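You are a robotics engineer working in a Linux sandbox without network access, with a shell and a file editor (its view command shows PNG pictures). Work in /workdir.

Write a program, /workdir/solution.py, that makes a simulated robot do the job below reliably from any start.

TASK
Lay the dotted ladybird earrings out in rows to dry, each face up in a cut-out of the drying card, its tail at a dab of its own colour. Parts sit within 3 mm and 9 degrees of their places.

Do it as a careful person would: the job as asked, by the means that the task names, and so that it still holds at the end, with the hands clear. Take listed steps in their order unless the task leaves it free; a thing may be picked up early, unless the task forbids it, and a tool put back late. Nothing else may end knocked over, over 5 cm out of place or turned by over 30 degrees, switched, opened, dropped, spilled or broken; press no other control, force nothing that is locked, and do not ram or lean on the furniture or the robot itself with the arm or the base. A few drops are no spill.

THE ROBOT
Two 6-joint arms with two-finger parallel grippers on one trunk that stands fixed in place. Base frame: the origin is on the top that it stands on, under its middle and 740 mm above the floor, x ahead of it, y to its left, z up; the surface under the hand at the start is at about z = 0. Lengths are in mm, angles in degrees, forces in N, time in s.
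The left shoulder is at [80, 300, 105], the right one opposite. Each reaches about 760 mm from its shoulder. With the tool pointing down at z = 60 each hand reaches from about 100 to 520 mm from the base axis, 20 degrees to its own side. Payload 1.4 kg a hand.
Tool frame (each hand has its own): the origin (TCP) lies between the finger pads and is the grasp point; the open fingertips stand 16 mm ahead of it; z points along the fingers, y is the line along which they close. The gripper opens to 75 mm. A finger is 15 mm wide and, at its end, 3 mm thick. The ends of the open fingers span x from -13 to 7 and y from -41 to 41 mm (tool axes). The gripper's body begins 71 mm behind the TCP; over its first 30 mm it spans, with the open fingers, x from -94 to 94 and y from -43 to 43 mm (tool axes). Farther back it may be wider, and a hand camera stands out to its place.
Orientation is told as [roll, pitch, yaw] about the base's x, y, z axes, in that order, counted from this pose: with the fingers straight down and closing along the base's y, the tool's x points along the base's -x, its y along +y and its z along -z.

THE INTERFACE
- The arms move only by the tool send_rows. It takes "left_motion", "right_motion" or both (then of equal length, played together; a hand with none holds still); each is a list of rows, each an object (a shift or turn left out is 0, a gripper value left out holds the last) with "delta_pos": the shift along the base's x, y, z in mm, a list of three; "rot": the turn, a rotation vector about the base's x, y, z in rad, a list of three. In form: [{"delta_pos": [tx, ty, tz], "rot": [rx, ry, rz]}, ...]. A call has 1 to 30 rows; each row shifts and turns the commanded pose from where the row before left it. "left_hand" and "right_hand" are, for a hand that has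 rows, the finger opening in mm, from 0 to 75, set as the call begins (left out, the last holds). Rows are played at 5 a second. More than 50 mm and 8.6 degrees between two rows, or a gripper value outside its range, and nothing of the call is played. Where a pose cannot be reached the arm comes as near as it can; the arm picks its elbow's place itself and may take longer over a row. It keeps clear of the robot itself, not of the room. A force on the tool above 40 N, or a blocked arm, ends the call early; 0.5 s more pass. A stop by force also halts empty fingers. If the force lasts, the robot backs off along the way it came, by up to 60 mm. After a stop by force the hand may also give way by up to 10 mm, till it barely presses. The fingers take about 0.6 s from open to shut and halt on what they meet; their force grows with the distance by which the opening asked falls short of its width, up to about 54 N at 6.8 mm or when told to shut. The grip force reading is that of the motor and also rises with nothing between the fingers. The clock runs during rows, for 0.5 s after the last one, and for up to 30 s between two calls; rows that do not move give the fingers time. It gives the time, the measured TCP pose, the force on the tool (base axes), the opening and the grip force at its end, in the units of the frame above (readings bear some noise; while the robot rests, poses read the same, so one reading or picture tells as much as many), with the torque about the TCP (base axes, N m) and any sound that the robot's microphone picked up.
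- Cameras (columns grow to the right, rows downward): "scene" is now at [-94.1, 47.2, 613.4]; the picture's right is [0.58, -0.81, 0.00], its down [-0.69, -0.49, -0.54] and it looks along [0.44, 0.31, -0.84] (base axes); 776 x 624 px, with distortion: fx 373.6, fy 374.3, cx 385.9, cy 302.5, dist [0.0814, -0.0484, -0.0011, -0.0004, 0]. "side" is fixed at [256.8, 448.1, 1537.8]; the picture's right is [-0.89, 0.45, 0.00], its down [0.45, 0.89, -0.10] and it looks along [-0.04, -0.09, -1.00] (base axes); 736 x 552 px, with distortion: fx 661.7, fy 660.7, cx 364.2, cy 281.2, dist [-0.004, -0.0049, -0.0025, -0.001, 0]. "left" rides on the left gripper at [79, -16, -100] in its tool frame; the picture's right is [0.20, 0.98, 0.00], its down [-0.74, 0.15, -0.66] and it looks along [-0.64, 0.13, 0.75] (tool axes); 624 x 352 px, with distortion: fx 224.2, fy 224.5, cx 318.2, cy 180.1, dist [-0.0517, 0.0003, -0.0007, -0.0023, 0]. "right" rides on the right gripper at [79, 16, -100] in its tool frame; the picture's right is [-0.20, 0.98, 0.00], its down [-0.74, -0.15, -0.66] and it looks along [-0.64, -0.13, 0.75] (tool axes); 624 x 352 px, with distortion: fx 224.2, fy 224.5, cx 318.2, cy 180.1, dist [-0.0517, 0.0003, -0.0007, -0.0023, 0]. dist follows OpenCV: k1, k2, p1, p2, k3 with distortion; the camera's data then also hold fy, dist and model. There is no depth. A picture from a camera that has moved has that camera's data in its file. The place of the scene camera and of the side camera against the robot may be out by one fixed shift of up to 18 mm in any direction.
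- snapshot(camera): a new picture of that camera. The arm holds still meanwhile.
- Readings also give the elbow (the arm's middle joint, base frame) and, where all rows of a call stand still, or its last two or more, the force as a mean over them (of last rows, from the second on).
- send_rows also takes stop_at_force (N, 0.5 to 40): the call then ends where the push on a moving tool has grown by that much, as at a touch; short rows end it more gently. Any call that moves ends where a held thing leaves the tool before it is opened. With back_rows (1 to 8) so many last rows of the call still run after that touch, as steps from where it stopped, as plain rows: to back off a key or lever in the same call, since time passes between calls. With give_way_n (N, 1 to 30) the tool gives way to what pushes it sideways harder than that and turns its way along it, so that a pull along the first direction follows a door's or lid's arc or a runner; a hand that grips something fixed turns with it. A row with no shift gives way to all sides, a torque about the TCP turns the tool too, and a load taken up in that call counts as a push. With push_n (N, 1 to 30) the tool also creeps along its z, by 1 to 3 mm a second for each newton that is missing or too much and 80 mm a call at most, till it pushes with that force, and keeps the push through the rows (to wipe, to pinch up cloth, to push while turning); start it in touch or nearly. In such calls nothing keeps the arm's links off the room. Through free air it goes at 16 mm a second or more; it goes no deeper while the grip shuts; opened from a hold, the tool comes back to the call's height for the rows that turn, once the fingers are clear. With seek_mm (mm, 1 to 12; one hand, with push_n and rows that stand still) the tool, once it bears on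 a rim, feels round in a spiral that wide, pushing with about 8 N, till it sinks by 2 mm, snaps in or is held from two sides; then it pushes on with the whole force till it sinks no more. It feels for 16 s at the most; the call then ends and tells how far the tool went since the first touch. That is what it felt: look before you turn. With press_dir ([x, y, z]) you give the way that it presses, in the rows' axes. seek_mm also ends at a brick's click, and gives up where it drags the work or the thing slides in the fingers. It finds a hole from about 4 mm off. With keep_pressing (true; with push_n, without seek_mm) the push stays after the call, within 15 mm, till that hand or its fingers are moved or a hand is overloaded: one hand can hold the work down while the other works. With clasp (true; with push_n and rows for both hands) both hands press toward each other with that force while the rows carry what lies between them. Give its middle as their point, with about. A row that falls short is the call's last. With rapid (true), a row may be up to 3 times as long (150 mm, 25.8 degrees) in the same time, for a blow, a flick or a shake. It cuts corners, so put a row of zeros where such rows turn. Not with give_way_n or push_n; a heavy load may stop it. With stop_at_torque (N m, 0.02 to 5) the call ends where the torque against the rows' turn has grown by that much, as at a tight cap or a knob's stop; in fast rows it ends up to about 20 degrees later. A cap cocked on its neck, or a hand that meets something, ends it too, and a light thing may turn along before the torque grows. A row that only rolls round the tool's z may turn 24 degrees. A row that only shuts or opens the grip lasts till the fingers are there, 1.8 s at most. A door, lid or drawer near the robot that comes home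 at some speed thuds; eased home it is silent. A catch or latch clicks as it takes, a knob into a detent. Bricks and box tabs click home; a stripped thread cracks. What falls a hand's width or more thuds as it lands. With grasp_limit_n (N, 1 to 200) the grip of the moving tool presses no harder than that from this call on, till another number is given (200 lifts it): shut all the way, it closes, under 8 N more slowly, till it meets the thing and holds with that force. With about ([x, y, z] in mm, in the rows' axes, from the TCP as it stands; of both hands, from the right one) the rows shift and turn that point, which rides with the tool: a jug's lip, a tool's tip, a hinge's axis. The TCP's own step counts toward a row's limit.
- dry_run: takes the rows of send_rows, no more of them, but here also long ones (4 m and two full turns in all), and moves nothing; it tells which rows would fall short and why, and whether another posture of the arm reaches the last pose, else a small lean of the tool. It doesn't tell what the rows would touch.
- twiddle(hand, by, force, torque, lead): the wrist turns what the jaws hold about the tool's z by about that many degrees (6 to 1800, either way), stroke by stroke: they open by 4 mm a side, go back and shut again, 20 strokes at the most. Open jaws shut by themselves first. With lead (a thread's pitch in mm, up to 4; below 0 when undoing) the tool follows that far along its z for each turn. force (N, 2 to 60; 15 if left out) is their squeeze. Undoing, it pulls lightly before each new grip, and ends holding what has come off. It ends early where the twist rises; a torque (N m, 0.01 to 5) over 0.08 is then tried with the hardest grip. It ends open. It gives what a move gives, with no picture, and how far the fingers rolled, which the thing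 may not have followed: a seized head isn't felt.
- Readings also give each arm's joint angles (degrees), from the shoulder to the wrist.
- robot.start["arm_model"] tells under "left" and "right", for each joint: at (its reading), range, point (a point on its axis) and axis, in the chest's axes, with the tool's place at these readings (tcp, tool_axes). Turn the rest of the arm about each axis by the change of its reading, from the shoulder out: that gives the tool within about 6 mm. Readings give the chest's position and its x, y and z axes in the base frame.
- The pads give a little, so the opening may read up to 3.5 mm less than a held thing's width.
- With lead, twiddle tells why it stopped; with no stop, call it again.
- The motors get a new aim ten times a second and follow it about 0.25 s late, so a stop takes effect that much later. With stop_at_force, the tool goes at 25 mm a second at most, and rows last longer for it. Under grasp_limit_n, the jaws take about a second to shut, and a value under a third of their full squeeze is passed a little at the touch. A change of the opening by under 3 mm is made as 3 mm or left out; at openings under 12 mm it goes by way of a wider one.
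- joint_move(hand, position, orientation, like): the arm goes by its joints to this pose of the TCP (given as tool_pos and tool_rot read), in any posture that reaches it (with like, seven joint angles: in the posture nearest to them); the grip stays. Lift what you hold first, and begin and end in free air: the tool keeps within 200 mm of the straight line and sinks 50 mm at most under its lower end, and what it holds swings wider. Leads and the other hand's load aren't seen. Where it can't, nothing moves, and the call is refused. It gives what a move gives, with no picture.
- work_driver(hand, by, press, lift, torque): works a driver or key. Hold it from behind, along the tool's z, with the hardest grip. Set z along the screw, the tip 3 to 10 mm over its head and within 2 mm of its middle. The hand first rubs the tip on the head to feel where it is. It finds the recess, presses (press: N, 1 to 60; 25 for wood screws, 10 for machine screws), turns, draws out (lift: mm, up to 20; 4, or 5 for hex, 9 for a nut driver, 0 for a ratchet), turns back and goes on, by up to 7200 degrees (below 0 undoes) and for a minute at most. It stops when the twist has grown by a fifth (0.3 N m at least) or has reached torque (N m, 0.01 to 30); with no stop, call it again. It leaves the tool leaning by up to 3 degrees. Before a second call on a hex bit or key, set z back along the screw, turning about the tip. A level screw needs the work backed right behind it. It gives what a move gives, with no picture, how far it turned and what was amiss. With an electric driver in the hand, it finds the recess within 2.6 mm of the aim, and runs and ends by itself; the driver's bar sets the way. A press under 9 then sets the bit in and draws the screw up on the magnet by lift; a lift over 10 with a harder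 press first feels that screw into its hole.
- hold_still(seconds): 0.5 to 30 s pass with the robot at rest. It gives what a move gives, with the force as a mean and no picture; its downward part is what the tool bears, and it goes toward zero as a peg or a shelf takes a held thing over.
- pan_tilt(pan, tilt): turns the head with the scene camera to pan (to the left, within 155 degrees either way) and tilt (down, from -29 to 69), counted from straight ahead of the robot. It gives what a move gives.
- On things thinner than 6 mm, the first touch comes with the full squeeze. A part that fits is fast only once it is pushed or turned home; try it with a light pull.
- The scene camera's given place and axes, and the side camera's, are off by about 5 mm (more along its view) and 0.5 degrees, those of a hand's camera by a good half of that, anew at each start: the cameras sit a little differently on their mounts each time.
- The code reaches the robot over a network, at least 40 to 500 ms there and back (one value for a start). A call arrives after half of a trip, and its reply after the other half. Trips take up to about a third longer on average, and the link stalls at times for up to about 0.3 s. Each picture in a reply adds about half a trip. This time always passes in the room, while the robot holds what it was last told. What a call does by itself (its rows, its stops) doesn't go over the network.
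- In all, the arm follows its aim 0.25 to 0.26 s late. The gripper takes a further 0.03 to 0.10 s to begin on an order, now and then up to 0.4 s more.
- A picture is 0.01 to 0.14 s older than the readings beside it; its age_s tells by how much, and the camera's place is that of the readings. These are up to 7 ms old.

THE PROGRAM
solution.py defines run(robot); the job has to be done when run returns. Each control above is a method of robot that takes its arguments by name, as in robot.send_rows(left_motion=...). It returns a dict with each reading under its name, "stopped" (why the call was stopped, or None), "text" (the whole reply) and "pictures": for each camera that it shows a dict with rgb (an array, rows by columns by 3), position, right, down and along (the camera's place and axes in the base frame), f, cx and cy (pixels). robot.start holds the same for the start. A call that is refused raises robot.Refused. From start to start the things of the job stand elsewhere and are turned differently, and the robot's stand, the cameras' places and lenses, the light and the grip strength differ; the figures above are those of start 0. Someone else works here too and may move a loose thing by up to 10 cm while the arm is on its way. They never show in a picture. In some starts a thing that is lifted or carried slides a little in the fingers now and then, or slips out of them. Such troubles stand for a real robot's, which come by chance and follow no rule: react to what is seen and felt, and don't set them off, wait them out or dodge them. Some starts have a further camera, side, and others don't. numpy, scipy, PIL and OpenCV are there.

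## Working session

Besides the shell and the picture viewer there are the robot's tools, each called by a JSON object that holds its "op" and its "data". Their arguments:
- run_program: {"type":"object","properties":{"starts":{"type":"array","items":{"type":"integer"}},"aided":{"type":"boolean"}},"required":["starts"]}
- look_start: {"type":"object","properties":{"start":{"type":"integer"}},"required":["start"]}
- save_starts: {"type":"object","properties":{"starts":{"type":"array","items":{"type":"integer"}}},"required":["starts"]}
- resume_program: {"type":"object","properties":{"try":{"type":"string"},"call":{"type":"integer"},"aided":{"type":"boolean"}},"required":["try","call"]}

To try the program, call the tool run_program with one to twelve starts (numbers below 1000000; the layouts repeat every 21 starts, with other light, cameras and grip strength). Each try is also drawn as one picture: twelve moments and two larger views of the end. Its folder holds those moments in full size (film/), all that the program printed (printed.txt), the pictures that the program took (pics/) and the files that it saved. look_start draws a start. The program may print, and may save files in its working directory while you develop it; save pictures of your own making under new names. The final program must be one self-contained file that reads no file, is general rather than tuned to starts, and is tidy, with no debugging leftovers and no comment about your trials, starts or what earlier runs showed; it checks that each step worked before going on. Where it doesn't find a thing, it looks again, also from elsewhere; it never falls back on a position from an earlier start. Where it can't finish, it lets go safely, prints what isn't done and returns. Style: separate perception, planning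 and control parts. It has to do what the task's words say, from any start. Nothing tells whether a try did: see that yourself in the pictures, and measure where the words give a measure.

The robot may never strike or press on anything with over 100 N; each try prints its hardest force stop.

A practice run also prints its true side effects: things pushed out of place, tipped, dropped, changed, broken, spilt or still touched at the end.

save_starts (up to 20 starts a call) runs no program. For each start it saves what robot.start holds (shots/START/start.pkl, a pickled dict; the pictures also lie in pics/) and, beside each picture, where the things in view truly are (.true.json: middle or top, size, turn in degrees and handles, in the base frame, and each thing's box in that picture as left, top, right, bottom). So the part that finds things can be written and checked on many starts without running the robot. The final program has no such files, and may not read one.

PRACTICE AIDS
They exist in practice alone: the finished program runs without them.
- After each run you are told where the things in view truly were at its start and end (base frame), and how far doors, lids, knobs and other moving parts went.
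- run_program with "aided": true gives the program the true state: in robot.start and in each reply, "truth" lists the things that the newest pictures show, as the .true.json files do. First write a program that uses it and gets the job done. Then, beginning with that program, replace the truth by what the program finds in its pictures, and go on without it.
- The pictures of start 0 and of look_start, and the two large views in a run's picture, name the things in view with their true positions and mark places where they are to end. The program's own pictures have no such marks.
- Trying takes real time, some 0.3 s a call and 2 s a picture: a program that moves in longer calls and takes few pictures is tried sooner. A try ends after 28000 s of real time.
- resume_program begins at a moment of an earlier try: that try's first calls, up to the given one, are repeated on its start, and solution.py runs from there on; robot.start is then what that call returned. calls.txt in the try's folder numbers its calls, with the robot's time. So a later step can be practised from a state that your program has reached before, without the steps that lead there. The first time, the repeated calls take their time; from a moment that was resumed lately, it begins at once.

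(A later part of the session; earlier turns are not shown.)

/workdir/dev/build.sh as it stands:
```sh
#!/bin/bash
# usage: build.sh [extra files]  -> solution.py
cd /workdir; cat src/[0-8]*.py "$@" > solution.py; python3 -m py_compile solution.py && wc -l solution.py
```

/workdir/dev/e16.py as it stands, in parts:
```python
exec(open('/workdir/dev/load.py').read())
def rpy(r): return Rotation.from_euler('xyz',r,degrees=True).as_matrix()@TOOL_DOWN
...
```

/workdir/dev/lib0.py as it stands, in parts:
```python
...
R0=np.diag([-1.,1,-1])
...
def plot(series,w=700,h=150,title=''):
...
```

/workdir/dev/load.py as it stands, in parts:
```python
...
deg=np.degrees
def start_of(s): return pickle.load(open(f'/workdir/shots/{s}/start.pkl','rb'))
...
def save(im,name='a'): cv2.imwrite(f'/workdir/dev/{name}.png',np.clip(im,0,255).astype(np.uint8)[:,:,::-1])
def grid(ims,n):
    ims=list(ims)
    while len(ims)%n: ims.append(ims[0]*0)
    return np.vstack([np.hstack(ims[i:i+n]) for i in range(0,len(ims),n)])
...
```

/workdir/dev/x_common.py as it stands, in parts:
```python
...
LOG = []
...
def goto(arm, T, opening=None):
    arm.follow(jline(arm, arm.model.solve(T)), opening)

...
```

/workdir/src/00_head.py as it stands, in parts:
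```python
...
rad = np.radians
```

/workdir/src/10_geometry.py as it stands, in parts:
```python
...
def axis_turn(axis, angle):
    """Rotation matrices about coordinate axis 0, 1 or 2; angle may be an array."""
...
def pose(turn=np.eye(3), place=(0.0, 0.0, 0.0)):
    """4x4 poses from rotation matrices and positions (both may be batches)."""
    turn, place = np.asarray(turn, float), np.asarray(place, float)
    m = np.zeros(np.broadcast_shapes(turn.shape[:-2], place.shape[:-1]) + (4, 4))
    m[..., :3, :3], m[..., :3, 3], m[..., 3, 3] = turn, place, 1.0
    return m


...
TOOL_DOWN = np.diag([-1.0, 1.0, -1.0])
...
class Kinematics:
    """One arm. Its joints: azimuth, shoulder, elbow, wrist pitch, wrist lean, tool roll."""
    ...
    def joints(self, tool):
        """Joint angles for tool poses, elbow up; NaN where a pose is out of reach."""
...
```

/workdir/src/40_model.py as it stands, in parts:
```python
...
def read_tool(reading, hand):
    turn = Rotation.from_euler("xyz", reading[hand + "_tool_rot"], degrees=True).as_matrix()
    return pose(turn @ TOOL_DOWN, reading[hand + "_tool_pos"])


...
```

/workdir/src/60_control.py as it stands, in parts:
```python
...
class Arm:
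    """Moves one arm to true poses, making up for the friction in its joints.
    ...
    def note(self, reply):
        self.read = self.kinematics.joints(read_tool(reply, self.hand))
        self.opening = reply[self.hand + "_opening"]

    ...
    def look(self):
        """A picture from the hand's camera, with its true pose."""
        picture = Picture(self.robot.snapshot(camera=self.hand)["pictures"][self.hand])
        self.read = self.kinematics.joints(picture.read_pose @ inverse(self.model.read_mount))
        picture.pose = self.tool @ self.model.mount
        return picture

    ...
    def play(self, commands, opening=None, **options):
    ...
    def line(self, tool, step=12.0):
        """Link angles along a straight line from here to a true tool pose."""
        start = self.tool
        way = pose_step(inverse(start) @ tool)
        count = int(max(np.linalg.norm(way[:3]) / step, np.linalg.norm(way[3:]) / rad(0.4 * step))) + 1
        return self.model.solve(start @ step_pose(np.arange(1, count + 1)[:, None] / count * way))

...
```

{"op": "run_program", "data": {"starts": [15], "aided": true}}

```text
start 15: the program ran to its end; ended at 190 s after 142 calls; force stops 0; side effects: none; picture: runs/007_start15/film.png
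truly, at the start (base frame, mm): drying card middle [261.0, -48.0, 6.0], turned -90.0 degrees; red ladybird earring middle [395.0, -128.0, 5.0], turned -111.0 degrees; red ladybird earring middle [258.0, -254.0, 5.0], turned -127.0 degrees; yellow ladybird earring middle [340.0, 256.0, 5.0], turned -130.0 degrees; yellow ladybird earring middle [169.0, 320.0, 5.0], turned -61.0 degrees; green ladybird earring middle [293.0, 331.0, 5.0], turned 150.0 degrees; white ladybird earring middle [412.0, -201.0, 5.0], turned -8.0 degrees; white ladybird earring middle [445.0, 325.0, 5.0], turned 137.0 degrees; green ladybird earring middle [347.0, -317.0, 5.0], turned -6.0 degrees; green ladybird earring middle [141.0, 76.0, 5.0], turned -156.0 degrees; white ladybird earring middle [402.0, -337.0, 5.0], turned -106.0 degrees; white ladybird earring middle [385.0, 207.0, 5.0], turned -89.0 degrees; red ladybird earring middle [238.0, -339.0, 5.0], turned -70.0 degrees; red ladybird earring middle [345.0, -260.0, 5.0], turned -121.0 degrees; yellow ladybird earring middle [445.0, 93.0, 5.0], turned -174.0 degrees; yellow ladybird earring middle [172.0, 182.0, 5.0], turned -43.0 degrees
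truly, at the end (base frame, mm): drying card middle [262.0, -45.0, 6.0], turned -90.0 degrees; red ladybird earring middle [233.0, -99.0, 13.0], turned -91.0 degrees; red ladybird earring middle [312.0, 81.0, 13.0], turned -89.0 degrees; yellow ladybird earring middle [340.0, 256.0, 5.0], turned -130.0 degrees; yellow ladybird earring middle [169.0, 320.0, 5.0], turned -61.0 degrees; green ladybird earring middle [156.0, -342.0, 5.0], turned -75.0 degrees; green ladybird earring middle [293.0, 331.0, 5.0], turned 150.0 degrees; white ladybird earring middle [412.0, -201.0, 5.0], turned -8.0 degrees; white ladybird earring middle [445.0, 325.0, 5.0], turned 137.0 degrees; green ladybird earring middle [347.0, -317.0, 5.0], turned -6.0 degrees; green ladybird earring middle [141.0, 76.0, 5.0], turned -156.0 degrees; white ladybird earring middle [402.0, -337.0, 5.0], turned -106.0 degrees; white ladybird earring middle [385.0, 207.0, 5.0], turned -89.0 degrees; red ladybird earring middle [232.0, -63.0, 13.0], turned -93.0 degrees; red ladybird earring middle [311.0, 44.0, 13.0], turned -86.0 degrees; yellow ladybird earring middle [445.0, 93.0, 5.0], turned -174.0 degrees
tips [[-0.44  0.44 -0.19]]
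cal [0.65 0.67 0.56 0.72 0.44 0.7  0.64 0.83 0.78 0.51] [array([257.9 , -48.33,  -0.  ])] [ 0.47  0.11 -0.47  0.13  0.66 -0.44 -1.6   0.37 -0.38  0.19 -0.04 -0.3  -0.82 -0.43 -0.23  0.22 -0.02  0.04  0.   -0.76  0.04 -0.68  0.01 -0.99 -0.15 -0.61  0.29 -0.25]
pre [ 1.87  0.43  0.   -0.   -0.   -0.31] 0.9081582221874104 0.5523002743721008 0.6239714396293133
down True [ 0.28 -0.04  0.    0.    0.    0.31] 1.2075821826695952 0.7925718426704407 0.9099943919094976
shut 16.3 [ 0.44 -0.61  0.43]
up 16.3 [-0.33  0.3   0.08 -0.19 -0.03 -0.04] 1.221415230311317 0.8523862361907959 0.3061061970290252
over 0.9805352798053528 [ 0.61 -0.71  0.33  0.08 -0.08 -0.15]
near 0.9865591397849462 [-1.18  0.56 -0.33 -0.02  0.03  0.15]
at False 0.9971988795518207 [-0.62  1.17 -0.81  1.21  0.99 -0.31]
pre [0.62 1.01 0.   0.   0.   0.69] 1.0526713684806406 0.6858944892883301 0.4722593260640922
down True [ 0.71  0.19 -0.    0.   -0.    0.05] 1.2154020342187564 0.8321828246116638 0.8023799234875906
shut 16.3 [-0.13 -0.26  0.18]
up 16.3 [ 1.02  0.31  0.12  0.22 -0.19 -1.81] 1.2191541733116953 0.7896164655685425 0.1538637567491452
over 0.9788732394366197 [ 1.94  0.76 -0.19  0.09 -0.16 -0.49]
near 0.9767441860465116 [-0.33  0.02  0.07  0.01  0.05  0.03]
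at False 0.9841269841269841 [-0.9  -1.   -0.72 -0.18 -0.38 -0.03]
pre [ 2.44 -3.14  0.   -0.    0.    0.37] 0.9551055549482618 0.6195712685585022 0.446245282986834
down True [-0.15  0.33 -0.    0.   -0.    0.  ] 1.1209373635325846 0.8156088590621948 0.8569679171598312
shut 16.3 [0.54 0.08 0.28]
up 16.3 [-0.82  0.2   0.04 -0.64  0.28  2.34] 1.1252612447830814 1.0 0.2274924756140976
over 0.9305210918114144 [ 1.44  3.19  0.24  0.09 -0.11  0.01]
near 0.9446064139941691 [-0.33 -0.38 -0.09 -0.07  0.05 -0.01]
at True 0.9369369369369369 [ 0.01  0.08 -0.41 -0.31 -0.21 -0.03]
pre [ 0.46  0.37  0.   -0.   -0.    0.52] 1.016034127378223 0.471730500459671 0.3526558949953526
down True [ 0.22 -0.75 -0.    0.    0.    0.74] 1.0956676849908098 0.14675775170326233 0.7390498583035139
shut 16.1 [ 0.17 -0.    0.09]
up 16.1 [-0.2  -0.02 -0.01 -0.34 -0.47  0.44] 1.12419670535179 0.0 0.4731191076943856
over 0.9020044543429844 [ 1.29  3.06  0.27  0.01 -0.03  0.06]
near 0.8853658536585366 [-0.2  -0.15  0.19 -0.06  0.05  0.04]
at True 0.8830845771144279 [-0.03 -0.1   0.36 -0.48  0.45 -0.07]
```

```bash
cd /workdir; cat > dev/v1.py <<'E'
exec(open('/workdir/dev/load.py').read())
L=pickle.load(open(glob.glob(f'/workdir/runs/{sys.argv[1]}*/log.pkl')[0],'rb'));tags=sys.argv[2].split(',')
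ims=[]
for l in L:
    if l[0]=='snap' and l[2] in tags:
        k=int(sys.argv[3]) if len(sys.argv)>3 else 2
        c=l[3][115:225,272:362] if l[2] not in('left','pre') else l[3][60:170,285:375] if l[1]=='right' else l[3][60:170,262:352]
        im=cv2.resize((255*(c/255.)**.7).astype(np.uint8),None,fx=k,fy=k,interpolation=cv2.INTER_CUBIC);cv2.putText(im,l[2],(2,12),0,.45,(255,255,0));ims.append(im)
save(grid(ims,int(sys.argv[4]) if len(sys.argv)>4 else len(tags)))
E
python3 dev/v1.py 007 down,up,at,open,left 3; python3 - <<'E'
exec(open('/workdir/dev/load.py').read())
L=pickle.load(open('/workdir/runs/007_start15/log.pkl','rb'));n=0
for l in L:
    if l[0]=='settle':print('S',l[2],l[3]*[1,1,1,57,57,57],end='  ')
    if l[0]=='fine':print(deg(l[2]),deg(l[3]))
    if l[0]=='snap' and l[2]!='cal':
        print(l[2]);n+=l[2]=='left'
        if n==2:break
E
```

```text
pre
S 0 [-0.8  -1.74  0.84 -0.44  0.83  0.25]  [ 0.95  0.    0.   -0.41  0.95  1.05] [ 0.97  0.05 -0.11 -0.38  1.08  0.95]
S 1 [ 0.59  0.1   0.26 -0.93 -0.23  0.27]  down
shut
up
over
S 0 [ 2.19 -0.34 -0.62 -0.05  0.18 -0.12]  [ 0.    0.    0.    0.22 -0.63 -0.11] [-0.03 -0.06  0.18 -0.1  -0.41 -0.03]
S 1 [ 1.16  0.1  -0.61  0.18  0.51 -0.12]  [ 0.    0.    0.    0.16 -0.29 -0.11] [ 0.06 -0.    0.01 -0.    0.02  0.05]
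S 2 [ 0.82  0.35 -0.61  0.17  0.5  -0.11]  [ 0.    0.    0.    0.16 -0.16 -0.11] [-0.03 -0.01 -0.01  0.01 -0.   -0.02]
S 3 [ 1.03  0.22 -0.5   0.18  0.5  -0.12]  [ 0.    0.    0.    0.16 -0.23 -0.12] [ 0.09  0.03 -0.09  0.67 -0.4  -0.26]
S 4 [-2.15 -0.94  0.25 -0.06  1.17  0.21]  [ 0.    0.    0.   -0.43  0.4   0.22] [ 0.09 -0.06  0.17 -0.41  0.33  0.64]
S 5 [-1.27  0.21 -0.39 -0.03  0.74 -0.32]  [ 0.    0.    0.   -0.18  0.3  -0.33] [ 0.01 -0.    0.21 -0.92  0.57 -0.18]
S 6 [ 2.    1.53 -1.97  0.2  -0.14 -0.13]  [ 0.    0.   -0.36  0.9  -0.23 -0.13] [-0.15  0.09 -0.15  0.6  -0.57 -0.46]
S 7 [ 0.3  -0.06 -1.4   0.12  0.63  0.18]  [ 0.    0.   -0.31  0.38  0.    0.24] [ 0.05 -0.02 -0.48  0.59  0.09  0.34]
S 8 [-0.05 -0.1   0.86 -0.01  0.61 -0.11]  near
S 0 [ 1.45 -0.85  5.01  0.1   0.53 -0.25]  [ 0.    0.    1.22 -1.24 -0.57 -0.24] [-0.11  0.2   0.66 -0.23 -0.17 -0.07]
S 1 [ 0.39 -2.85  0.98 -0.29  1.03 -0.29]  [ 0.    0.    0.26 -0.78 -0.68 -0.27] [-0.06 -0.16  0.31 -0.34 -0.23 -0.48]
S 2 [ 0.39 -2.76  0.93  0.    1.1   0.13]  [ 0.    0.    0.25 -0.69 -0.6   0.16] [ 0.03 -0.52  0.98 -0.83 -0.23  0.04]
S 3 [-0.43 -2.22  0.69  0.43  1.06  0.13]  [ 0.    0.    0.   -0.44 -0.27  0.18] [ 0.1   0.15  0.11 -0.91 -0.77  0.26]
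S 4 [-1.06  2.45 -0.72  1.39  1.28 -0.01]  [ 0.    0.   -0.26  0.57  0.75  0.  ] [-0.02 -0.1   0.15 -0.09  0.11  0.1 ]
S 5 [-0.77  2.14 -0.73  1.35  1.17 -0.13]  [ 0.    0.   -0.24  0.54  0.61  0.  ] [ 0.01 -0.03  0.02  0.02  0.13  0.09]
S 6 [-0.55  1.88 -0.65  1.27  1.07 -0.22]  [ 0.    0.    0.    0.24  0.45 -0.23] [-0.05 -0.06  0.07 -0.08  0.08  0.08]
S 7 [ 0.04  1.7  -0.6   1.28  0.97 -0.34]  [ 0.    0.    0.    0.27  0.25 -0.35] [ 0.13  0.03 -0.05  0.11  0.07  0.01]
S 8 [-0.83  1.87 -0.62  1.16  0.97 -0.22]  at
open
left
pre
S 0 [ 1.27  2.82  4.03  0.68 -0.08 -0.13]  [ 0.    0.    0.97 -0.74  0.5   0.  ] [ 0.03  0.1   0.72 -0.68  0.72 -0.  ]
S 1 [ 1.17  0.12  0.38  0.02 -0.37 -0.1 ]  [0.67 0.   0.   0.2  0.92 0.42] [ 0.63 -0.16  0.07  0.22  0.86  0.54]
S 2 [-0.13 -0.04  0.62 -0.75 -0.76 -0.02]  [0.58 0.   0.   0.   1.03 0.71] [ 0.69  0.05 -0.04 -0.    1.    0.43]
S 3 [-0.24  0.34  0.18 -1.56 -1.35  0.24]  down
shut
up
over
S 0 [-4.82 -3.68 -1.88 -0.81  0.67  0.23]  [ 0.    0.   -0.67 -0.54  0.49  0.24] [-0.03 -0.06 -1.21 -0.67  0.46  0.23]
S 1 [ 2.16  2.53  2.52  0.37 -0.87 -0.02]  [0.   0.   0.67 0.   0.   0.  ] [ 0.07  0.02  0.79  0.19 -0.02 -0.06]
S 2 [-1.33 -0.94 -0.61 -0.38 -0.24  0.12]  [ 0.    0.    0.   -0.33  0.13  0.11] [ 0.05 -0.03  0.03 -0.14  0.16  0.28]
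S 3 [-0.93 -0.43 -0.65 -0.37 -0.45 -0.1 ]  [ 0.    0.   -0.19  0.    0.12 -0.11] [-0.02 -0.04  0.03 -0.06  0.23  0.1 ]
S 4 [-0.13 -0.77 -0.7  -0.46 -0.66 -0.22]  [ 0.    0.    0.   -0.18 -0.17 -0.24] [-0.02  0.05 -0.09 -0.01 -0.06 -0.12]
S 5 [ 0.12 -0.5  -0.68 -0.38 -0.65 -0.12]  near
S 0 [ 0.56 -0.83  2.92 -0.36 -0.73 -0.22]  [ 0.    0.    0.69 -0.87 -0.34 -0.22] [-0.03  0.18 -0.01 -0.87 -0.06 -0.52]
S 1 [ 2.91  1.61  1.33  0.21 -1.11  0.26]  [ 0.    0.    0.42  0.25 -0.36  0.26] [ 0.01 -0.07  0.62  0.38 -0.31  0.32]
S 2 [-0.9  -1.15 -0.21 -0.3  -0.3  -0.04]  [ 0.    0.    0.   -0.33  0.    0.  ] [ 0.07 -0.05  0.09 -0.17  0.01 -0.04]
S 3 [-1.07 -0.6  -0.31 -0.21 -0.39  0.07]  [ 0.    0.    0.   -0.25  0.13  0.  ] [ 0.04 -0.    0.03 -0.01 -0.02  0.05]
S 4 [-1.43 -0.45 -0.4  -0.21 -0.37  0.06]  [ 0.    0.    0.   -0.27  0.25  0.  ] [-0.06  0.01 -0.02  0.03 -0.02 -0.06]
S 5 [-1.11 -0.76 -0.37 -0.22 -0.34  0.05]  [ 0.    0.    0.   -0.28  0.11  0.  ] [-0.04 -0.02  0.06 -0.04  0.01  0.07]
S 6 [-0.92 -0.95 -0.48 -0.22 -0.35 -0.06]  [ 0.    0.    0.   -0.31  0.   -0.12] [ 0.06  0.02 -0.07  0.06  0.01 -0.06]
S 7 [-1.24 -0.74 -0.37 -0.24 -0.34  0.06]  [ 0.    0.    0.   -0.3   0.14  0.  ] [-0.   -0.02  0.05 -0.05 -0.02  0.01]
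S 8 [-1.29 -0.72 -0.48 -0.22 -0.34  0.05]  at
open
left
```

View /workdir/dev/a.png

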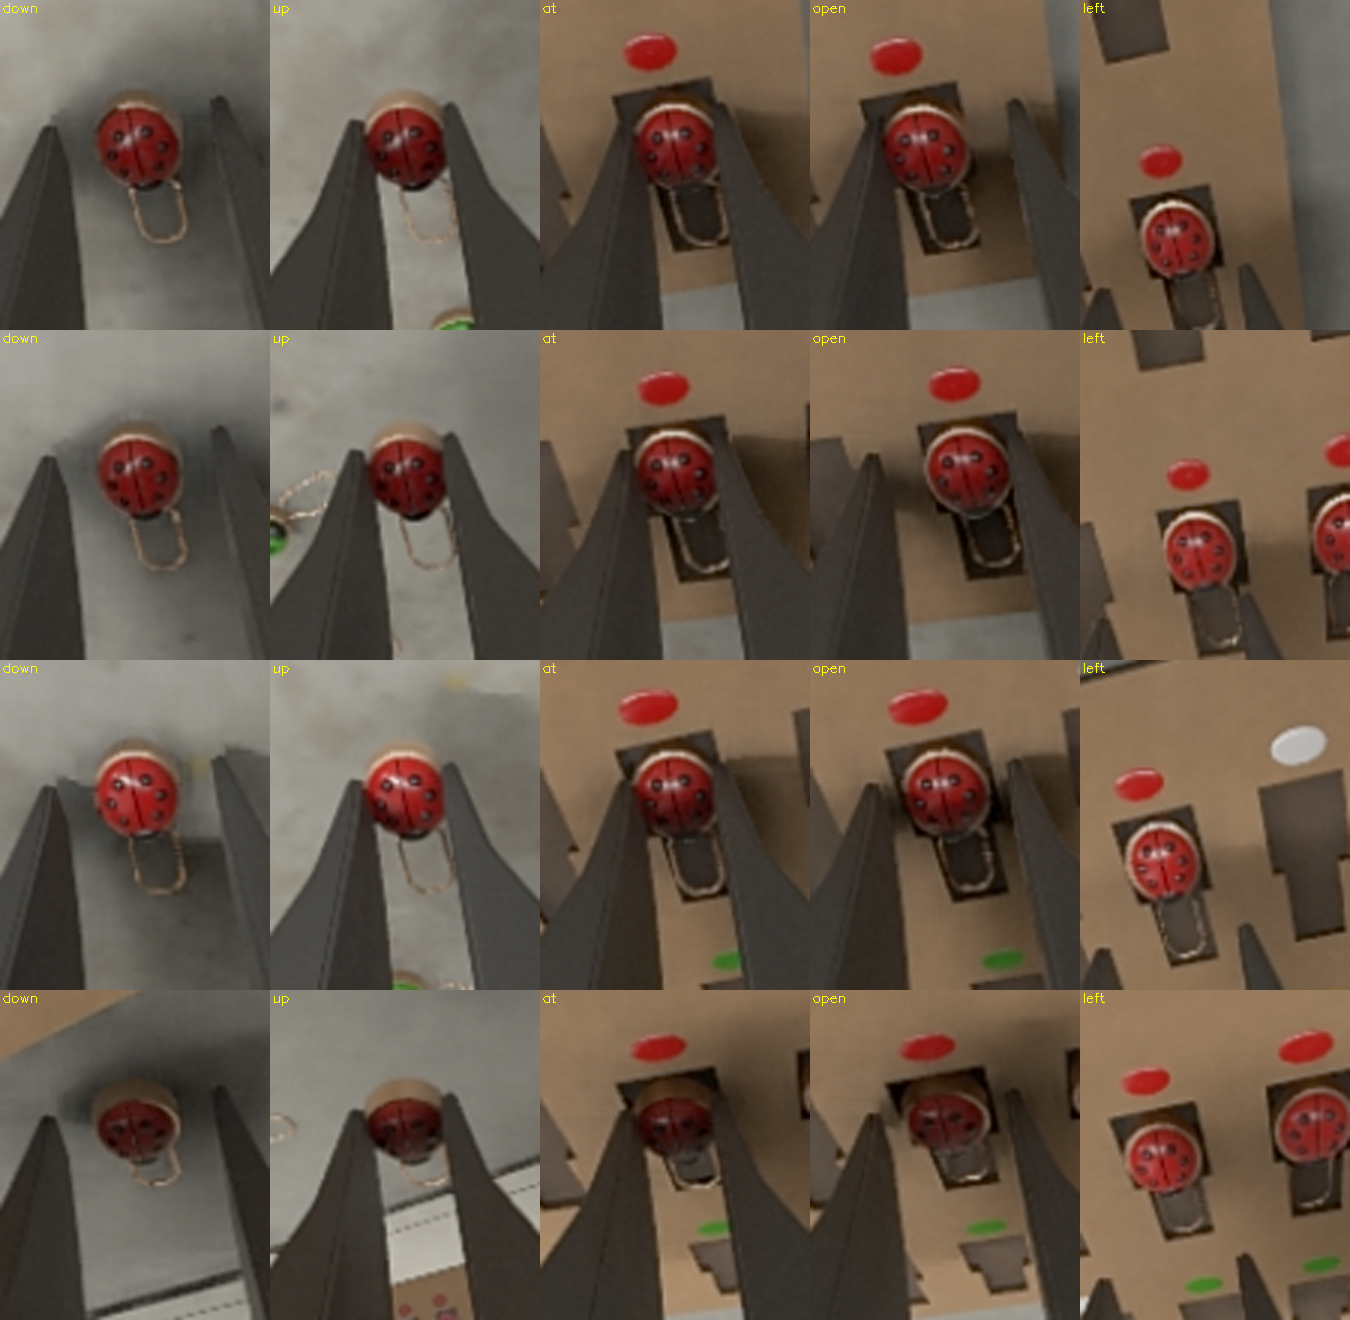

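```bash
cd /workdir; python3 - <<'E'
exec(open('/workdir/dev/load.py').read())
L=pickle.load(open('/workdir/runs/007_start15/log.pkl','rb'));k=Kinematics(start_of(15),'right');D=[];J=[]
for l in L:
    if l[0]=='move':o=l[3]
    if l[0]=='snap':
        q=k.joints(read_tool(o,'right'));D.append(deg(l[12]-q));J.append(np.array(o['right_joint angles'])[[0,1,3,4,5,6]]*[-1,1,1,1,1,1]-[0,0,0,0,90,0]-deg(l[12]))
print(np.mean(D,0),np.std(D,0));print(np.mean(J,0),np.std(J,0))
print(o['text'])
E
cat > dev/x2.py <<'E'

def work(robot):
    arm = Arm(robot, "right"); rng = np.random.default_rng(1)
    for T in (pose(axis_turn(2, .3) @ TOOL_DOWN, (300, -120, 70)),):
        goto(arm, T, 20); arm.look()
        home = arm.links
        for i in range(240):
            n = (1, 2, 4)[i % 3]
            l = arm.links; way = np.where(abs(l - home) > rad(1.5), np.sign(home - l), rng.choice([-1, 1], 6))
            mid = arm.LAG.mean(0); w = arm.LAG[1] - mid
            A = way * (w + rad(rng.uniform(-.1, .8 if n > 1 else 1.3, 6)))
            arm.play([l + mid + A] * n + [l + mid + 0.15 * A] * 2)
            LOG.append(("pulse0", arm.links))
            if i < 150: arm.look()
            LOG.append(("pulse", n, A, l, arm.links))

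def run(robot):
    try:
        work(robot)
    finally:
        pickle.dump(LOG, open("log.pkl", "wb"))
E
dev/build.sh dev/x_common.py dev/x2.py
```

```text
[-0.02 -0.05  0.09 -0.07 -0.02 -0.01] [0.04 0.08 0.12 0.08 0.05 0.05]
[-71.72   0.    -0.05   0.08   0.03   0.04] [45.4   0.08  0.1   0.06  0.05  0.05]
t: 190.2
left_tool_pos: [398.2, 294.2, 117.2]
left_tool_rot: [-0.5, 0.1, 0.2]
left_ft_force: [0.2, 0.1, 0.3]
left_ft_torque: [0.0, 0.0, -0.01]
left_opening: 75.0
left_finger_force: 0.0
left_joint angles: [0.6, 24.9, 0.0, 75.9, 79.4, 89.5, 0.8]
left_elbow: [191.0, 299.1, 345.1]
right_tool_pos: [213.1, -95.9, 66.9]
right_tool_rot: [2.0, -17.5, -2.9]
right_ft_force: [-0.2, -3.3, -1.6]
right_ft_torque: [-0.04, 0.02, 0.08]
right_opening: 26.0
right_finger_force: 0.0
right_joint angles: [53.9, -7.6, 0.0, 124.1, 52.0, 103.5, 55.2]
right_elbow: [51.0, -312.1, 367.0]
right joints allow a turn about the tool's z of: [60.0, -190.0]
chest position: [-0.0, 0.2, 105.0]
chest axes: [[1.0, 0.0, 0.0], [0.0, 1.0, 0.0], [0.0, 0.0, 1.0]]
head pan, tilt: [-2.4, 59.3]
947 solution.py
```

{"op": "run_program", "data": {"starts": [15], "aided": true}}

```text
start 15: the program ran to its end; ended at 395 s after 392 calls; force stops 0; side effects: none; picture: runs/008_start15/film.png
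truly, at the start (base frame, mm): drying card middle [261.0, -48.0, 6.0], turned -90.0 degrees; red ladybird earring middle [395.0, -128.0, 5.0], turned -111.0 degrees; red ladybird earring middle [258.0, -254.0, 5.0], turned -127.0 degrees; yellow ladybird earring middle [340.0, 256.0, 5.0], turned -130.0 degrees; yellow ladybird earring middle [169.0, 320.0, 5.0], turned -61.0 degrees; green ladybird earring middle [293.0, 331.0, 5.0], turned 150.0 degrees; white ladybird earring middle [412.0, -201.0, 5.0], turned -8.0 degrees; white ladybird earring middle [445.0, 325.0, 5.0], turned 137.0 degrees; green ladybird earring middle [347.0, -317.0, 5.0], turned -6.0 degrees; green ladybird earring middle [141.0, 76.0, 5.0], turned -156.0 degrees; white ladybird earring middle [402.0, -337.0, 5.0], turned -106.0 degrees; white ladybird earring middle [385.0, 207.0, 5.0], turned -89.0 degrees; red ladybird earring middle [238.0, -339.0, 5.0], turned -70.0 degrees; red ladybird earring middle [345.0, -260.0, 5.0], turned -121.0 degrees; yellow ladybird earring middle [445.0, 93.0, 5.0], turned -174.0 degrees; yellow ladybird earring middle [172.0, 182.0, 5.0], turned -43.0 degrees
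truly, at the end (base frame, mm): drying card middle [261.0, -48.0, 6.0], turned -90.0 degrees; red ladybird earring middle [395.0, -128.0, 5.0], turned -111.0 degrees; red ladybird earring middle [258.0, -254.0, 5.0], turned -127.0 degrees; yellow ladybird earring middle [340.0, 256.0, 5.0], turned -130.0 degrees; yellow ladybird earring middle [169.0, 320.0, 5.0], turned -61.0 degrees; green ladybird earring middle [293.0, 331.0, 5.0], turned 150.0 degrees; white ladybird earring middle [412.0, -201.0, 5.0], turned -8.0 degrees; white ladybird earring middle [445.0, 325.0, 5.0], turned 137.0 degrees; green ladybird earring middle [347.0, -317.0, 5.0], turned -6.0 degrees; green ladybird earring middle [141.0, 76.0, 5.0], turned -156.0 degrees; white ladybird earring middle [402.0, -337.0, 5.0], turned -106.0 degrees; white ladybird earring middle [385.0, 207.0, 5.0], turned -89.0 degrees; red ladybird earring middle [238.0, -339.0, 5.0], turned -70.0 degrees; red ladybird earring middle [345.0, -260.0, 5.0], turned -121.0 degrees; yellow ladybird earring middle [445.0, 93.0, 5.0], turned -174.0 degrees; yellow ladybird earring middle [172.0, 182.0, 5.0], turned -43.0 degrees
```

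```bash
cd /workdir; cat > dev/v2.py <<'E'
exec(open('/workdir/dev/load.py').read())
L=pickle.load(open(glob.glob(f'/workdir/runs/{sys.argv[1]}*/log.pkl')[0],'rb'))
P=[l for l in L if l[0]=='pulse'];P0=[l for l in L if l[0]=='pulse0']
print(np.std([deg(a[4]-b[1]) for a,b in zip(P[:150],P0)],0))
ims=[]
for j in range(6):
  for n in sorted({p[1] for p in P}):
    im=np.full((200,420,3),255,np.uint8);X=lambda a:int(210+a*72);Y=lambda v:int(190-v*120)
    for g in np.arange(0,1.6,.5):cv2.line(im,(0,Y(g)),(420,Y(g)),(220,220,220))
    for g in range(-2,3):cv2.line(im,(X(g),0),(X(g),200),(220,220,220))
    for i,p in enumerate(P):
        if p[1]==n:
            same=i>0 and P[i-1][2][j]*p[2][j]>0
            cv2.circle(im,(X(deg(p[2][j])),Y(deg(p[4]-p[3])[j]*np.sign(p[2][j]))),2,(255,0,0) if same else (0,0,255),-1 if i<150 else 1)
    cv2.putText(im,f'j{j+1} n={n}',(170,15),0,.5,0);ims.append(im)
save(grid(ims,3))
E
python3 dev/v2.py 008
```

```text
[0.04 0.05 0.06 0.06 0.04 0.04]
```

View /workdir/dev/a.png

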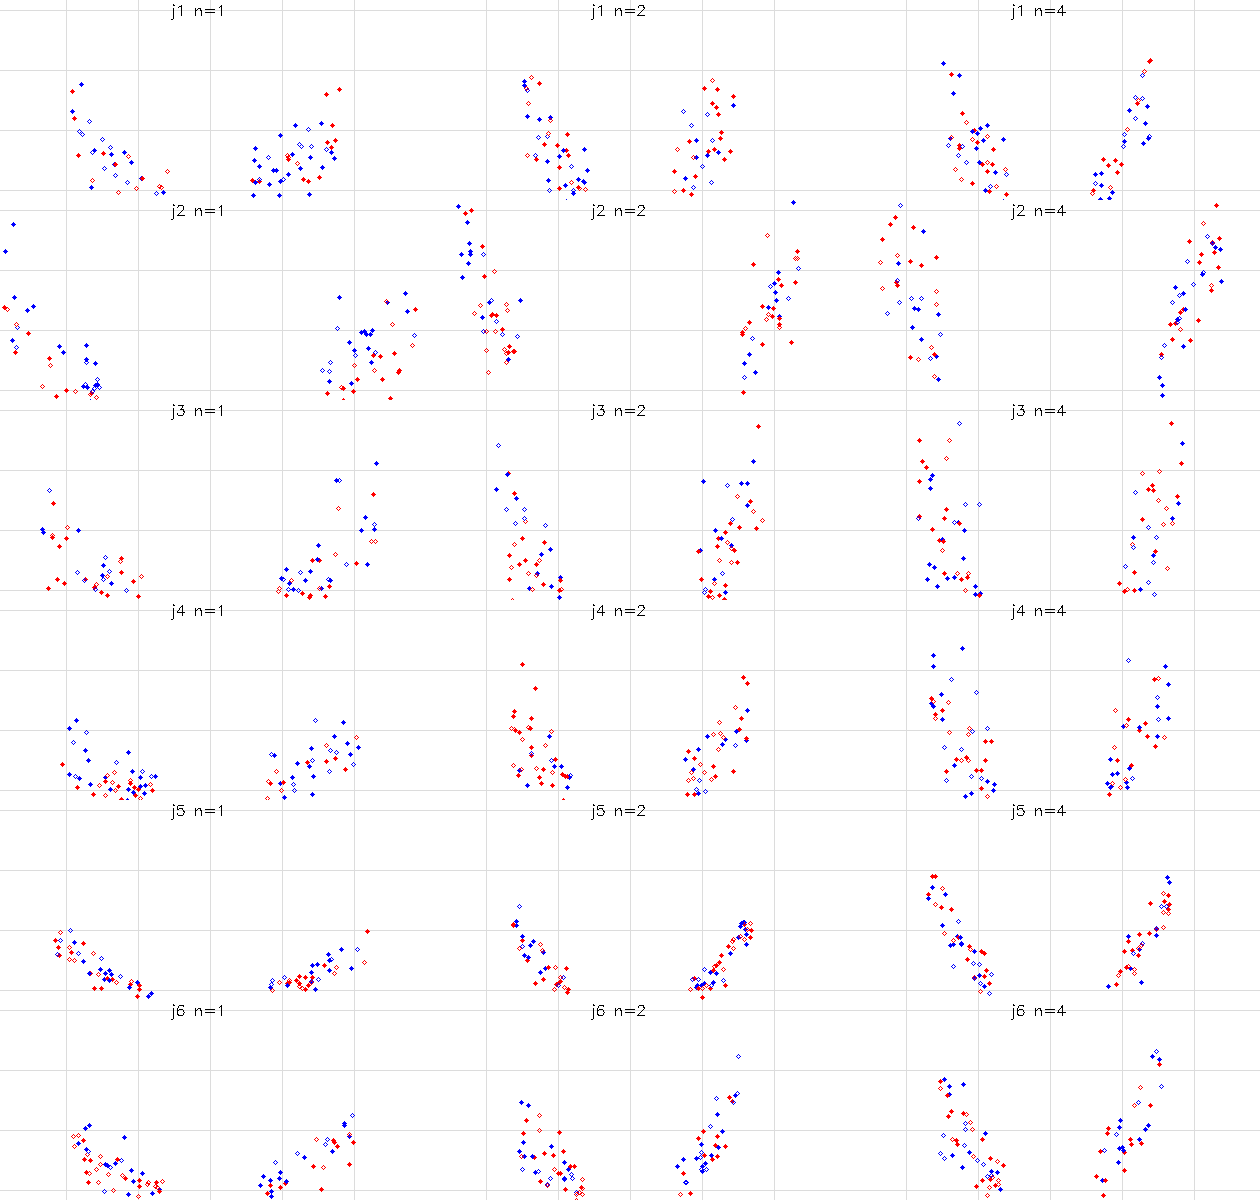

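```bash
cd /workdir; cat > dev/v3.py <<'E'
exec(open('/workdir/dev/load.py').read())
L=pickle.load(open(glob.glob(f'/workdir/runs/{sys.argv[1]}*/log.pkl')[0],'rb'))
P=[l for l in L if l[0]=='pulse']
n=np.array([p[1] for p in P]);A=deg(np.array([p[2] for p in P]));l=deg(np.array([p[3] for p in P]));D=deg(np.array([p[4]-p[3] for p in P]))
for j in range(6):
  for k in(1,2,4):
    m=n==k;a=A[m];d=D[m,j];prev=np.roll(D,1,0)[m];ll=l[m]-l.mean(0)
    def fit(extra):
        def f(x):
            e=a[:,j]+extra@x[3:];return np.where(e>0,np.logaddexp(0,(e-x[1])*8)/8,-np.logaddexp(0,(-e-x[2])*8)/8)*x[0]-d
        r=least_squares(f,np.r_[.7,.9,.9,np.zeros(extra.shape[1])]);return r.x,np.sqrt((r.fun**2).sum()/(len(d)-len(r.x)))
    o=[i for i in range(6) if i!=j]
    x,s=fit(a[:,:0]);x1,s1=fit(a[:,o]);x2,s2=fit(np.c_[a[:,o],prev[:,j]]);x3,s3=fit(np.c_[a[:,o],ll])
    print(j+1,k,x,'%.3f'%s,'|',x1[3:],'%.3f'%s1,'|','%.2f %.3f'%(x2[-1],s2),'%.3f'%s3)
E
python3 dev/v3.py 008
```

```text
1 1 [0.49 0.72 0.88] 0.174 | [-0.02  0.03  0.01  0.02 -0.05] 0.176 | 0.10 0.176 0.176
1 2 [0.91 0.65 0.7 ] 0.220 | [ 0.01  0.03  0.03 -0.06 -0.07] 0.211 | 0.20 0.206 0.213
1 4 [1.05 0.66 0.76] 0.211 | [-0.03  0.   -0.03  0.01 -0.01] 0.209 | 0.10 0.207 0.185
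2 1 [0.5  1.6  1.56] 0.226 | [ 0.    0.06  0.06 -0.05 -0.03] 0.228 | -0.30 0.194 0.194
2 2 [1.12 1.34 1.3 ] 0.253 | [ 0.    0.04 -0.03 -0.    0.04] 0.240 | 0.04 0.241 0.229
2 4 [1.08 1.23 1.16] 0.279 | [-0.06  0.03  0.    0.   -0.05] 0.263 | 0.08 0.257 0.254
3 1 [0.64 1.3  1.39] 0.236 | [ 0.04  0.01  0.04 -0.02 -0.07] 0.235 | -0.17 0.230 0.220
3 2 [1.21 1.07 1.18] 0.262 | [-0.02  0.01  0.06 -0.05 -0.01] 0.252 | -0.12 0.251 0.260
3 4 [0.89 0.84 0.87] 0.354 | [ 0.12  0.06  0.05 -0.04  0.07] 0.325 | 0.26 0.314 0.328
4 1 [0.29 0.69 1.06] 0.132 | [ 0.   -0.01 -0.   -0.03  0.  ] 0.136 | -0.26 0.133 0.139
4 2 [0.66 0.73 0.83] 0.190 | [ 0.02  0.01  0.06  0.06 -0.08] 0.174 | 0.24 0.173 0.173
4 4 [0.79 0.67 0.71] 0.252 | [-0.04 -0.03  0.02  0.02 -0.02] 0.252 | 0.04 0.253 0.254
5 1 [0.37 1.14 1.09] 0.070 | [ 0.03  0.02 -0.   -0.02  0.01] 0.070 | -0.18 0.066 0.068
5 2 [0.9  1.06 1.01] 0.085 | [-0.02 -0.   -0.02 -0.   -0.03] 0.080 | -0.06 0.080 0.081
5 4 [1.03 0.91 0.86] 0.117 | [ 0.01 -0.02 -0.   -0.   -0.03] 0.109 | 0.02 0.109 0.110
6 1 [0.38 0.75 0.9 ] 0.110 | [ 0.    0.    0.07 -0.   -0.01] 0.107 | -0.17 0.103 0.100
6 2 [0.88 0.67 0.93] 0.156 | [ 0.02  0.01 -0.01 -0.01 -0.03] 0.157 | 0.11 0.157 0.156
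6 4 [0.9  0.54 0.71] 0.185 | [-0.02 -0.01  0.01 -0.03  0.  ] 0.187 | 0.16 0.182 0.170
```

```bash
cd /workdir; cat >> dev/v3.py <<'E'
print()
E=np.full(A.shape,np.nan)
for j in range(6):
  for k in(1,2,4):
    m=n==k;a=A[m,j];d=D[m,j]
    f=lambda x,e=a:np.where(e>0,np.logaddexp(0,(e-x[1])*8)/8,-np.logaddexp(0,(-e-x[2])*8)/8)*x[0]
    x=least_squares(lambda x:f(x)-d,[.7,.9,.9]).x;E[m,j]=np.where(abs(f(x))>.12,(d-f(x))/x[0],np.nan)
def cor(a,b):m=np.isfinite(a+b);return np.corrcoef(a[m],b[m])[0,1]
print(np.array([[cor(E[:,i],E[:,j]) for i in range(6)] for j in range(6)]))
print('auto');print(np.array([[cor(E[k:,j],E[:-k,j]) for k in range(1,9)] for j in range(6)]))
F=E*np.sign(A);print('auto fric');print(np.array([[cor(F[k:,j],F[:-k,j]) for k in range(1,9)] for j in range(6)]))
from lib0 import plot
ims=[]
for j in range(6):
    o=np.argsort((l+D)[:,j]);ims.append(plot([(np.arange(len(E))[A[:,j]*s>0],E[A[:,j]*s>0,j]) for s in(1,-1)],title='t'));ims.append(plot([((l+D)[o,j][A[o,j]*s>0],E[o,j][A[o,j]*s>0]) for s in(1,-1)],title='q'))
save(grid(ims,2))
E
cd dev; python3 v3.py 008 | tail -21
```

```text
[[ 1.    0.23 -0.11  0.12  0.19  0.7 ]
 [ 0.23  1.   -0.54  0.31 -0.12  0.21]
 [-0.11 -0.54  1.   -0.69  0.05 -0.14]
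 [ 0.12  0.31 -0.69  1.   -0.13  0.01]
 [ 0.19 -0.12  0.05 -0.13  1.    0.11]
 [ 0.7   0.21 -0.14  0.01  0.11  1.  ]]
auto
[[ 0.33  0.17  0.04  0.06  0.01  0.01 -0.03 -0.15]
 [ 0.2   0.24 -0.03  0.16  0.03 -0.03  0.09 -0.  ]
 [ 0.21  0.23  0.12  0.11  0.05 -0.01  0.12 -0.06]
 [ 0.16  0.04  0.29  0.04  0.08 -0.04  0.02 -0.08]
 [-0.14  0.02  0.16 -0.04  0.11 -0.01  0.09  0.01]
 [ 0.37  0.32  0.16  0.12  0.04  0.17 -0.05  0.09]]
auto fric
[[ 0.1   0.14 -0.06 -0.1   0.05 -0.18  0.04 -0.03]
 [-0.02 -0.08 -0.01 -0.07  0.04  0.01  0.09  0.17]
 [ 0.01 -0.08 -0.19 -0.03  0.13 -0.06 -0.04 -0.01]
 [-0.06  0.17 -0.04 -0.08 -0.    0.14 -0.22  0.09]
 [-0.05  0.03 -0.11 -0.05 -0.01 -0.01  0.08 -0.  ]
 [-0.13  0.07  0.14 -0.03  0.   -0.06  0.04  0.  ]]
```

View /workdir/dev/a.png

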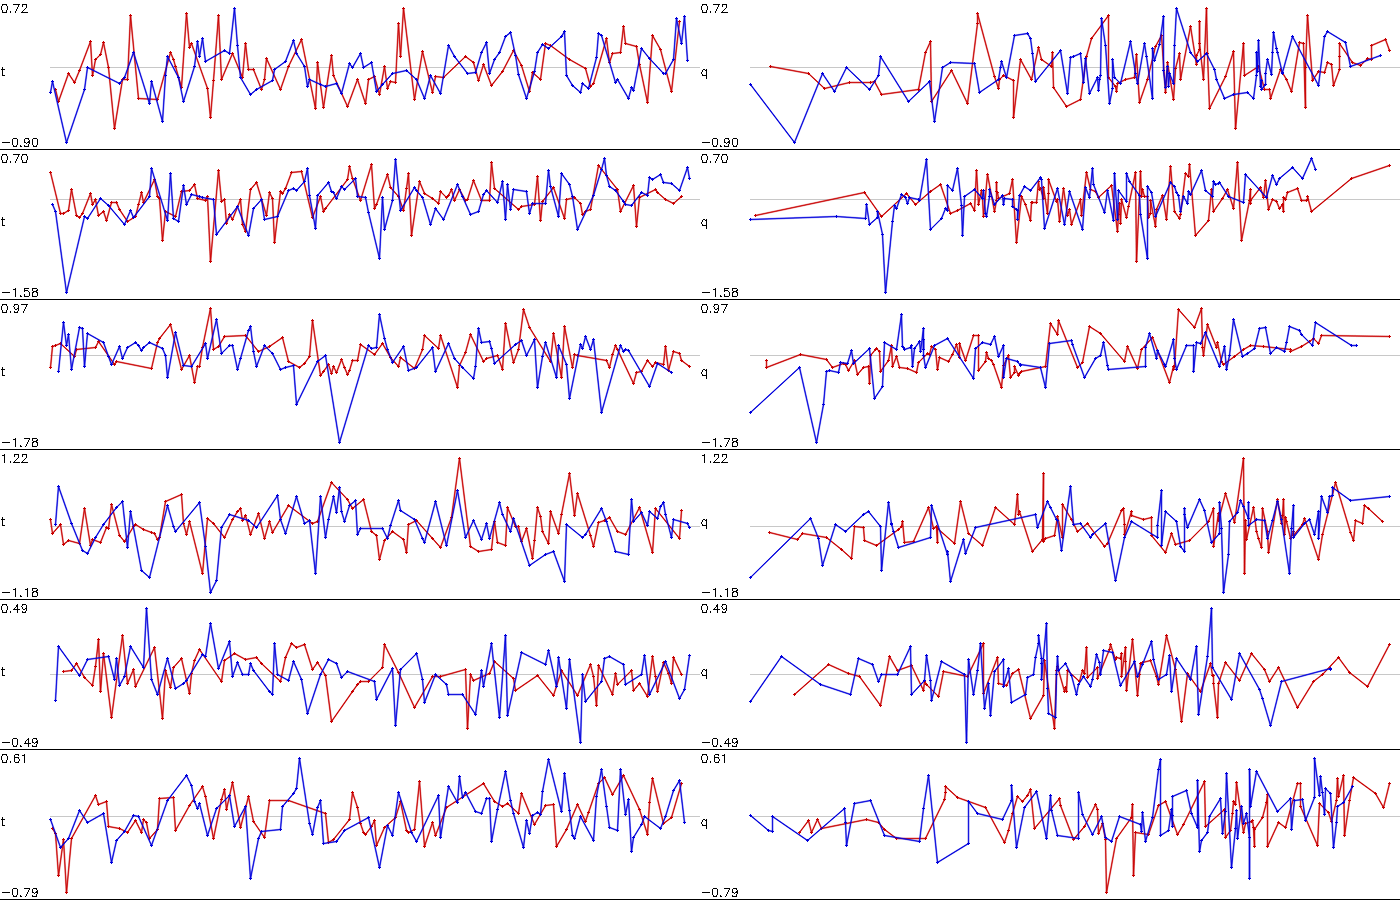

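```bash
cd /workdir; cat > dev/x3.py <<'E'

def work(robot):
    arm = Arm(robot, "right"); rng = np.random.default_rng(1)
    goto(arm, pose(axis_turn(2, .3) @ TOOL_DOWN, (300, -120, 70)), 20); arm.look()
    c0 = arm.command.copy(); e = np.eye(6)
    def rec(tag):
        r = arm.read; arm.look(); LOG.append(("n", tag, arm.command, r, arm.read))
    for i in range(12): arm.play([c0] * 2); rec("zero")
    for size in (0.003, 0.03, 0.15, 0.5):
        for i in range(14): arm.play([c0 + (-1) ** i * rad(size) * e[5]] * 2); rec(f"roll{size}")
    for size in (0.003, 0.03, 0.15):
        for i in range(14): arm.play([c0 + (-1) ** i * rad(size) * (e[1] - e[3])] * 2); rec(f"pitch{size}")
    for size in (0.5,):
        for i in range(14): arm.play([c0 + rad(size) * (e[1] - e[3]), c0, c0]); rec(f"back{size}")
    for i in range(12): arm.note(robot.hold_still(seconds=1)); rec("hold")
    for i in range(50): arm.play([c0 + rad(0.05) * (i + 1) * (e[0] + e[2] + e[3] + e[4]) + rad(.5) * (e[0] + e[2] + e[3] + e[4])] * 2); rec("ramp")

def run(robot):
    try:
        work(robot)
    finally:
        pickle.dump(LOG, open("log.pkl", "wb"))
E
dev/build.sh dev/x_common.py dev/x3.py
```

```text
948 solution.py
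```

{"op": "run_program", "data": {"starts": [15], "aided": true}}

```text
start 15: the program ran to its end; ended at 244 s after 374 calls; force stops 0; side effects: none; picture: runs/009_start15/film.png
truly, at the start (base frame, mm): drying card middle [261.0, -48.0, 6.0], turned -90.0 degrees; red ladybird earring middle [395.0, -128.0, 5.0], turned -111.0 degrees; red ladybird earring middle [258.0, -254.0, 5.0], turned -127.0 degrees; yellow ladybird earring middle [340.0, 256.0, 5.0], turned -130.0 degrees; yellow ladybird earring middle [169.0, 320.0, 5.0], turned -61.0 degrees; green ladybird earring middle [293.0, 331.0, 5.0], turned 150.0 degrees; white ladybird earring middle [412.0, -201.0, 5.0], turned -8.0 degrees; white ladybird earring middle [445.0, 325.0, 5.0], turned 137.0 degrees; green ladybird earring middle [347.0, -317.0, 5.0], turned -6.0 degrees; green ladybird earring middle [141.0, 76.0, 5.0], turned -156.0 degrees; white ladybird earring middle [402.0, -337.0, 5.0], turned -106.0 degrees; white ladybird earring middle [385.0, 207.0, 5.0], turned -89.0 degrees; red ladybird earring middle [238.0, -339.0, 5.0], turned -70.0 degrees; red ladybird earring middle [345.0, -260.0, 5.0], turned -121.0 degrees; yellow ladybird earring middle [445.0, 93.0, 5.0], turned -174.0 degrees; yellow ladybird earring middle [172.0, 182.0, 5.0], turned -43.0 degrees
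truly, at the end (base frame, mm): drying card middle [261.0, -48.0, 6.0], turned -90.0 degrees; red ladybird earring middle [395.0, -128.0, 5.0], turned -111.0 degrees; red ladybird earring middle [258.0, -254.0, 5.0], turned -127.0 degrees; yellow ladybird earring middle [340.0, 256.0, 5.0], turned -130.0 degrees; yellow ladybird earring middle [169.0, 320.0, 5.0], turned -61.0 degrees; green ladybird earring middle [293.0, 331.0, 5.0], turned 150.0 degrees; white ladybird earring middle [412.0, -201.0, 5.0], turned -8.0 degrees; white ladybird earring middle [445.0, 325.0, 5.0], turned 137.0 degrees; green ladybird earring middle [347.0, -317.0, 5.0], turned -6.0 degrees; green ladybird earring middle [141.0, 76.0, 5.0], turned -156.0 degrees; white ladybird earring middle [402.0, -337.0, 5.0], turned -106.0 degrees; white ladybird earring middle [385.0, 207.0, 5.0], turned -89.0 degrees; red ladybird earring middle [238.0, -339.0, 5.0], turned -70.0 degrees; red ladybird earring middle [345.0, -260.0, 5.0], turned -121.0 degrees; yellow ladybird earring middle [445.0, 93.0, 5.0], turned -174.0 degrees; yellow ladybird earring middle [172.0, 182.0, 5.0], turned -43.0 degrees
```

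```bash
cd /workdir/dev; cat > v4.py <<'E'
exec(open('/workdir/dev/load.py').read())
from lib0 import plot
L=pickle.load(open(glob.glob(f'/workdir/runs/{sys.argv[1]}*/log.pkl')[0],'rb'))
P=[l for l in L if l[0]=='n'];tags=list(dict.fromkeys(p[1] for p in P))
for t in tags:
    R=deg(np.array([p[4] for p in P if p[1]==t]));R0=deg(np.array([p[3] for p in P if p[1]==t]));print(t,np.round(R.std(0),3)*10,np.round(R0.std(0),3)*10)
R=deg(np.array([p[4] for p in P]));R0=deg(np.array([p[3] for p in P]));n=sum(p[1]!='ramp' for p in P)
ims=[]
for j in range(6):ims+=[plot([R[:n,j],R0[:n,j]],title=f'j{j+1}'),plot([R[n:,j],R0[n:,j]])]
save(grid(ims,2))
E
python3 v4.py 009
```

```text
zero [0.12 0.05 0.24 0.09 0.02 0.03] [0.08 0.32 0.26 0.36 0.15 0.09]
roll0.003 [0.4  0.28 0.16 0.36 0.11 0.25] [0.36 0.21 0.31 0.35 0.08 0.22]
roll0.03 [0.2  0.09 0.1  0.13 0.02 0.08] [0.21 0.33 0.18 0.21 0.01 0.27]
roll0.15 [0.22 0.13 0.16 0.24 0.02 0.08] [0.22 0.46 0.44 0.57 0.38 0.38]
roll0.5 [0.5  0.14 0.67 0.52 0.19 0.4 ] [0.39 0.39 0.47 0.44 0.32 0.5 ]
pitch0.003 [0.05 0.11 0.07 0.1  0.01 0.09] [0.05 0.06 0.12 0.16 0.   0.05]
pitch0.03 [0.51 0.31 0.51 0.19 0.09 0.11] [0.32 0.1  0.16 0.11 0.01 0.32]
pitch0.15 [0.4  0.27 0.35 0.36 0.01 0.13] [0.38 0.3  0.28 0.42 0.11 0.33]
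back0.5 [0.73 0.22 0.21 0.26 0.04 0.3 ] [0.67 0.42 0.58 0.49 0.15 0.38]
hold [0.15 0.33 0.55 0.07 0.02 0.1 ] [0.13 0.28 0.35 0.36 0.15 0.36]
ramp [6.6  0.21 4.87 8.66 7.34 0.58] [6.7  0.38 5.01 8.54 7.29 0.55]
```

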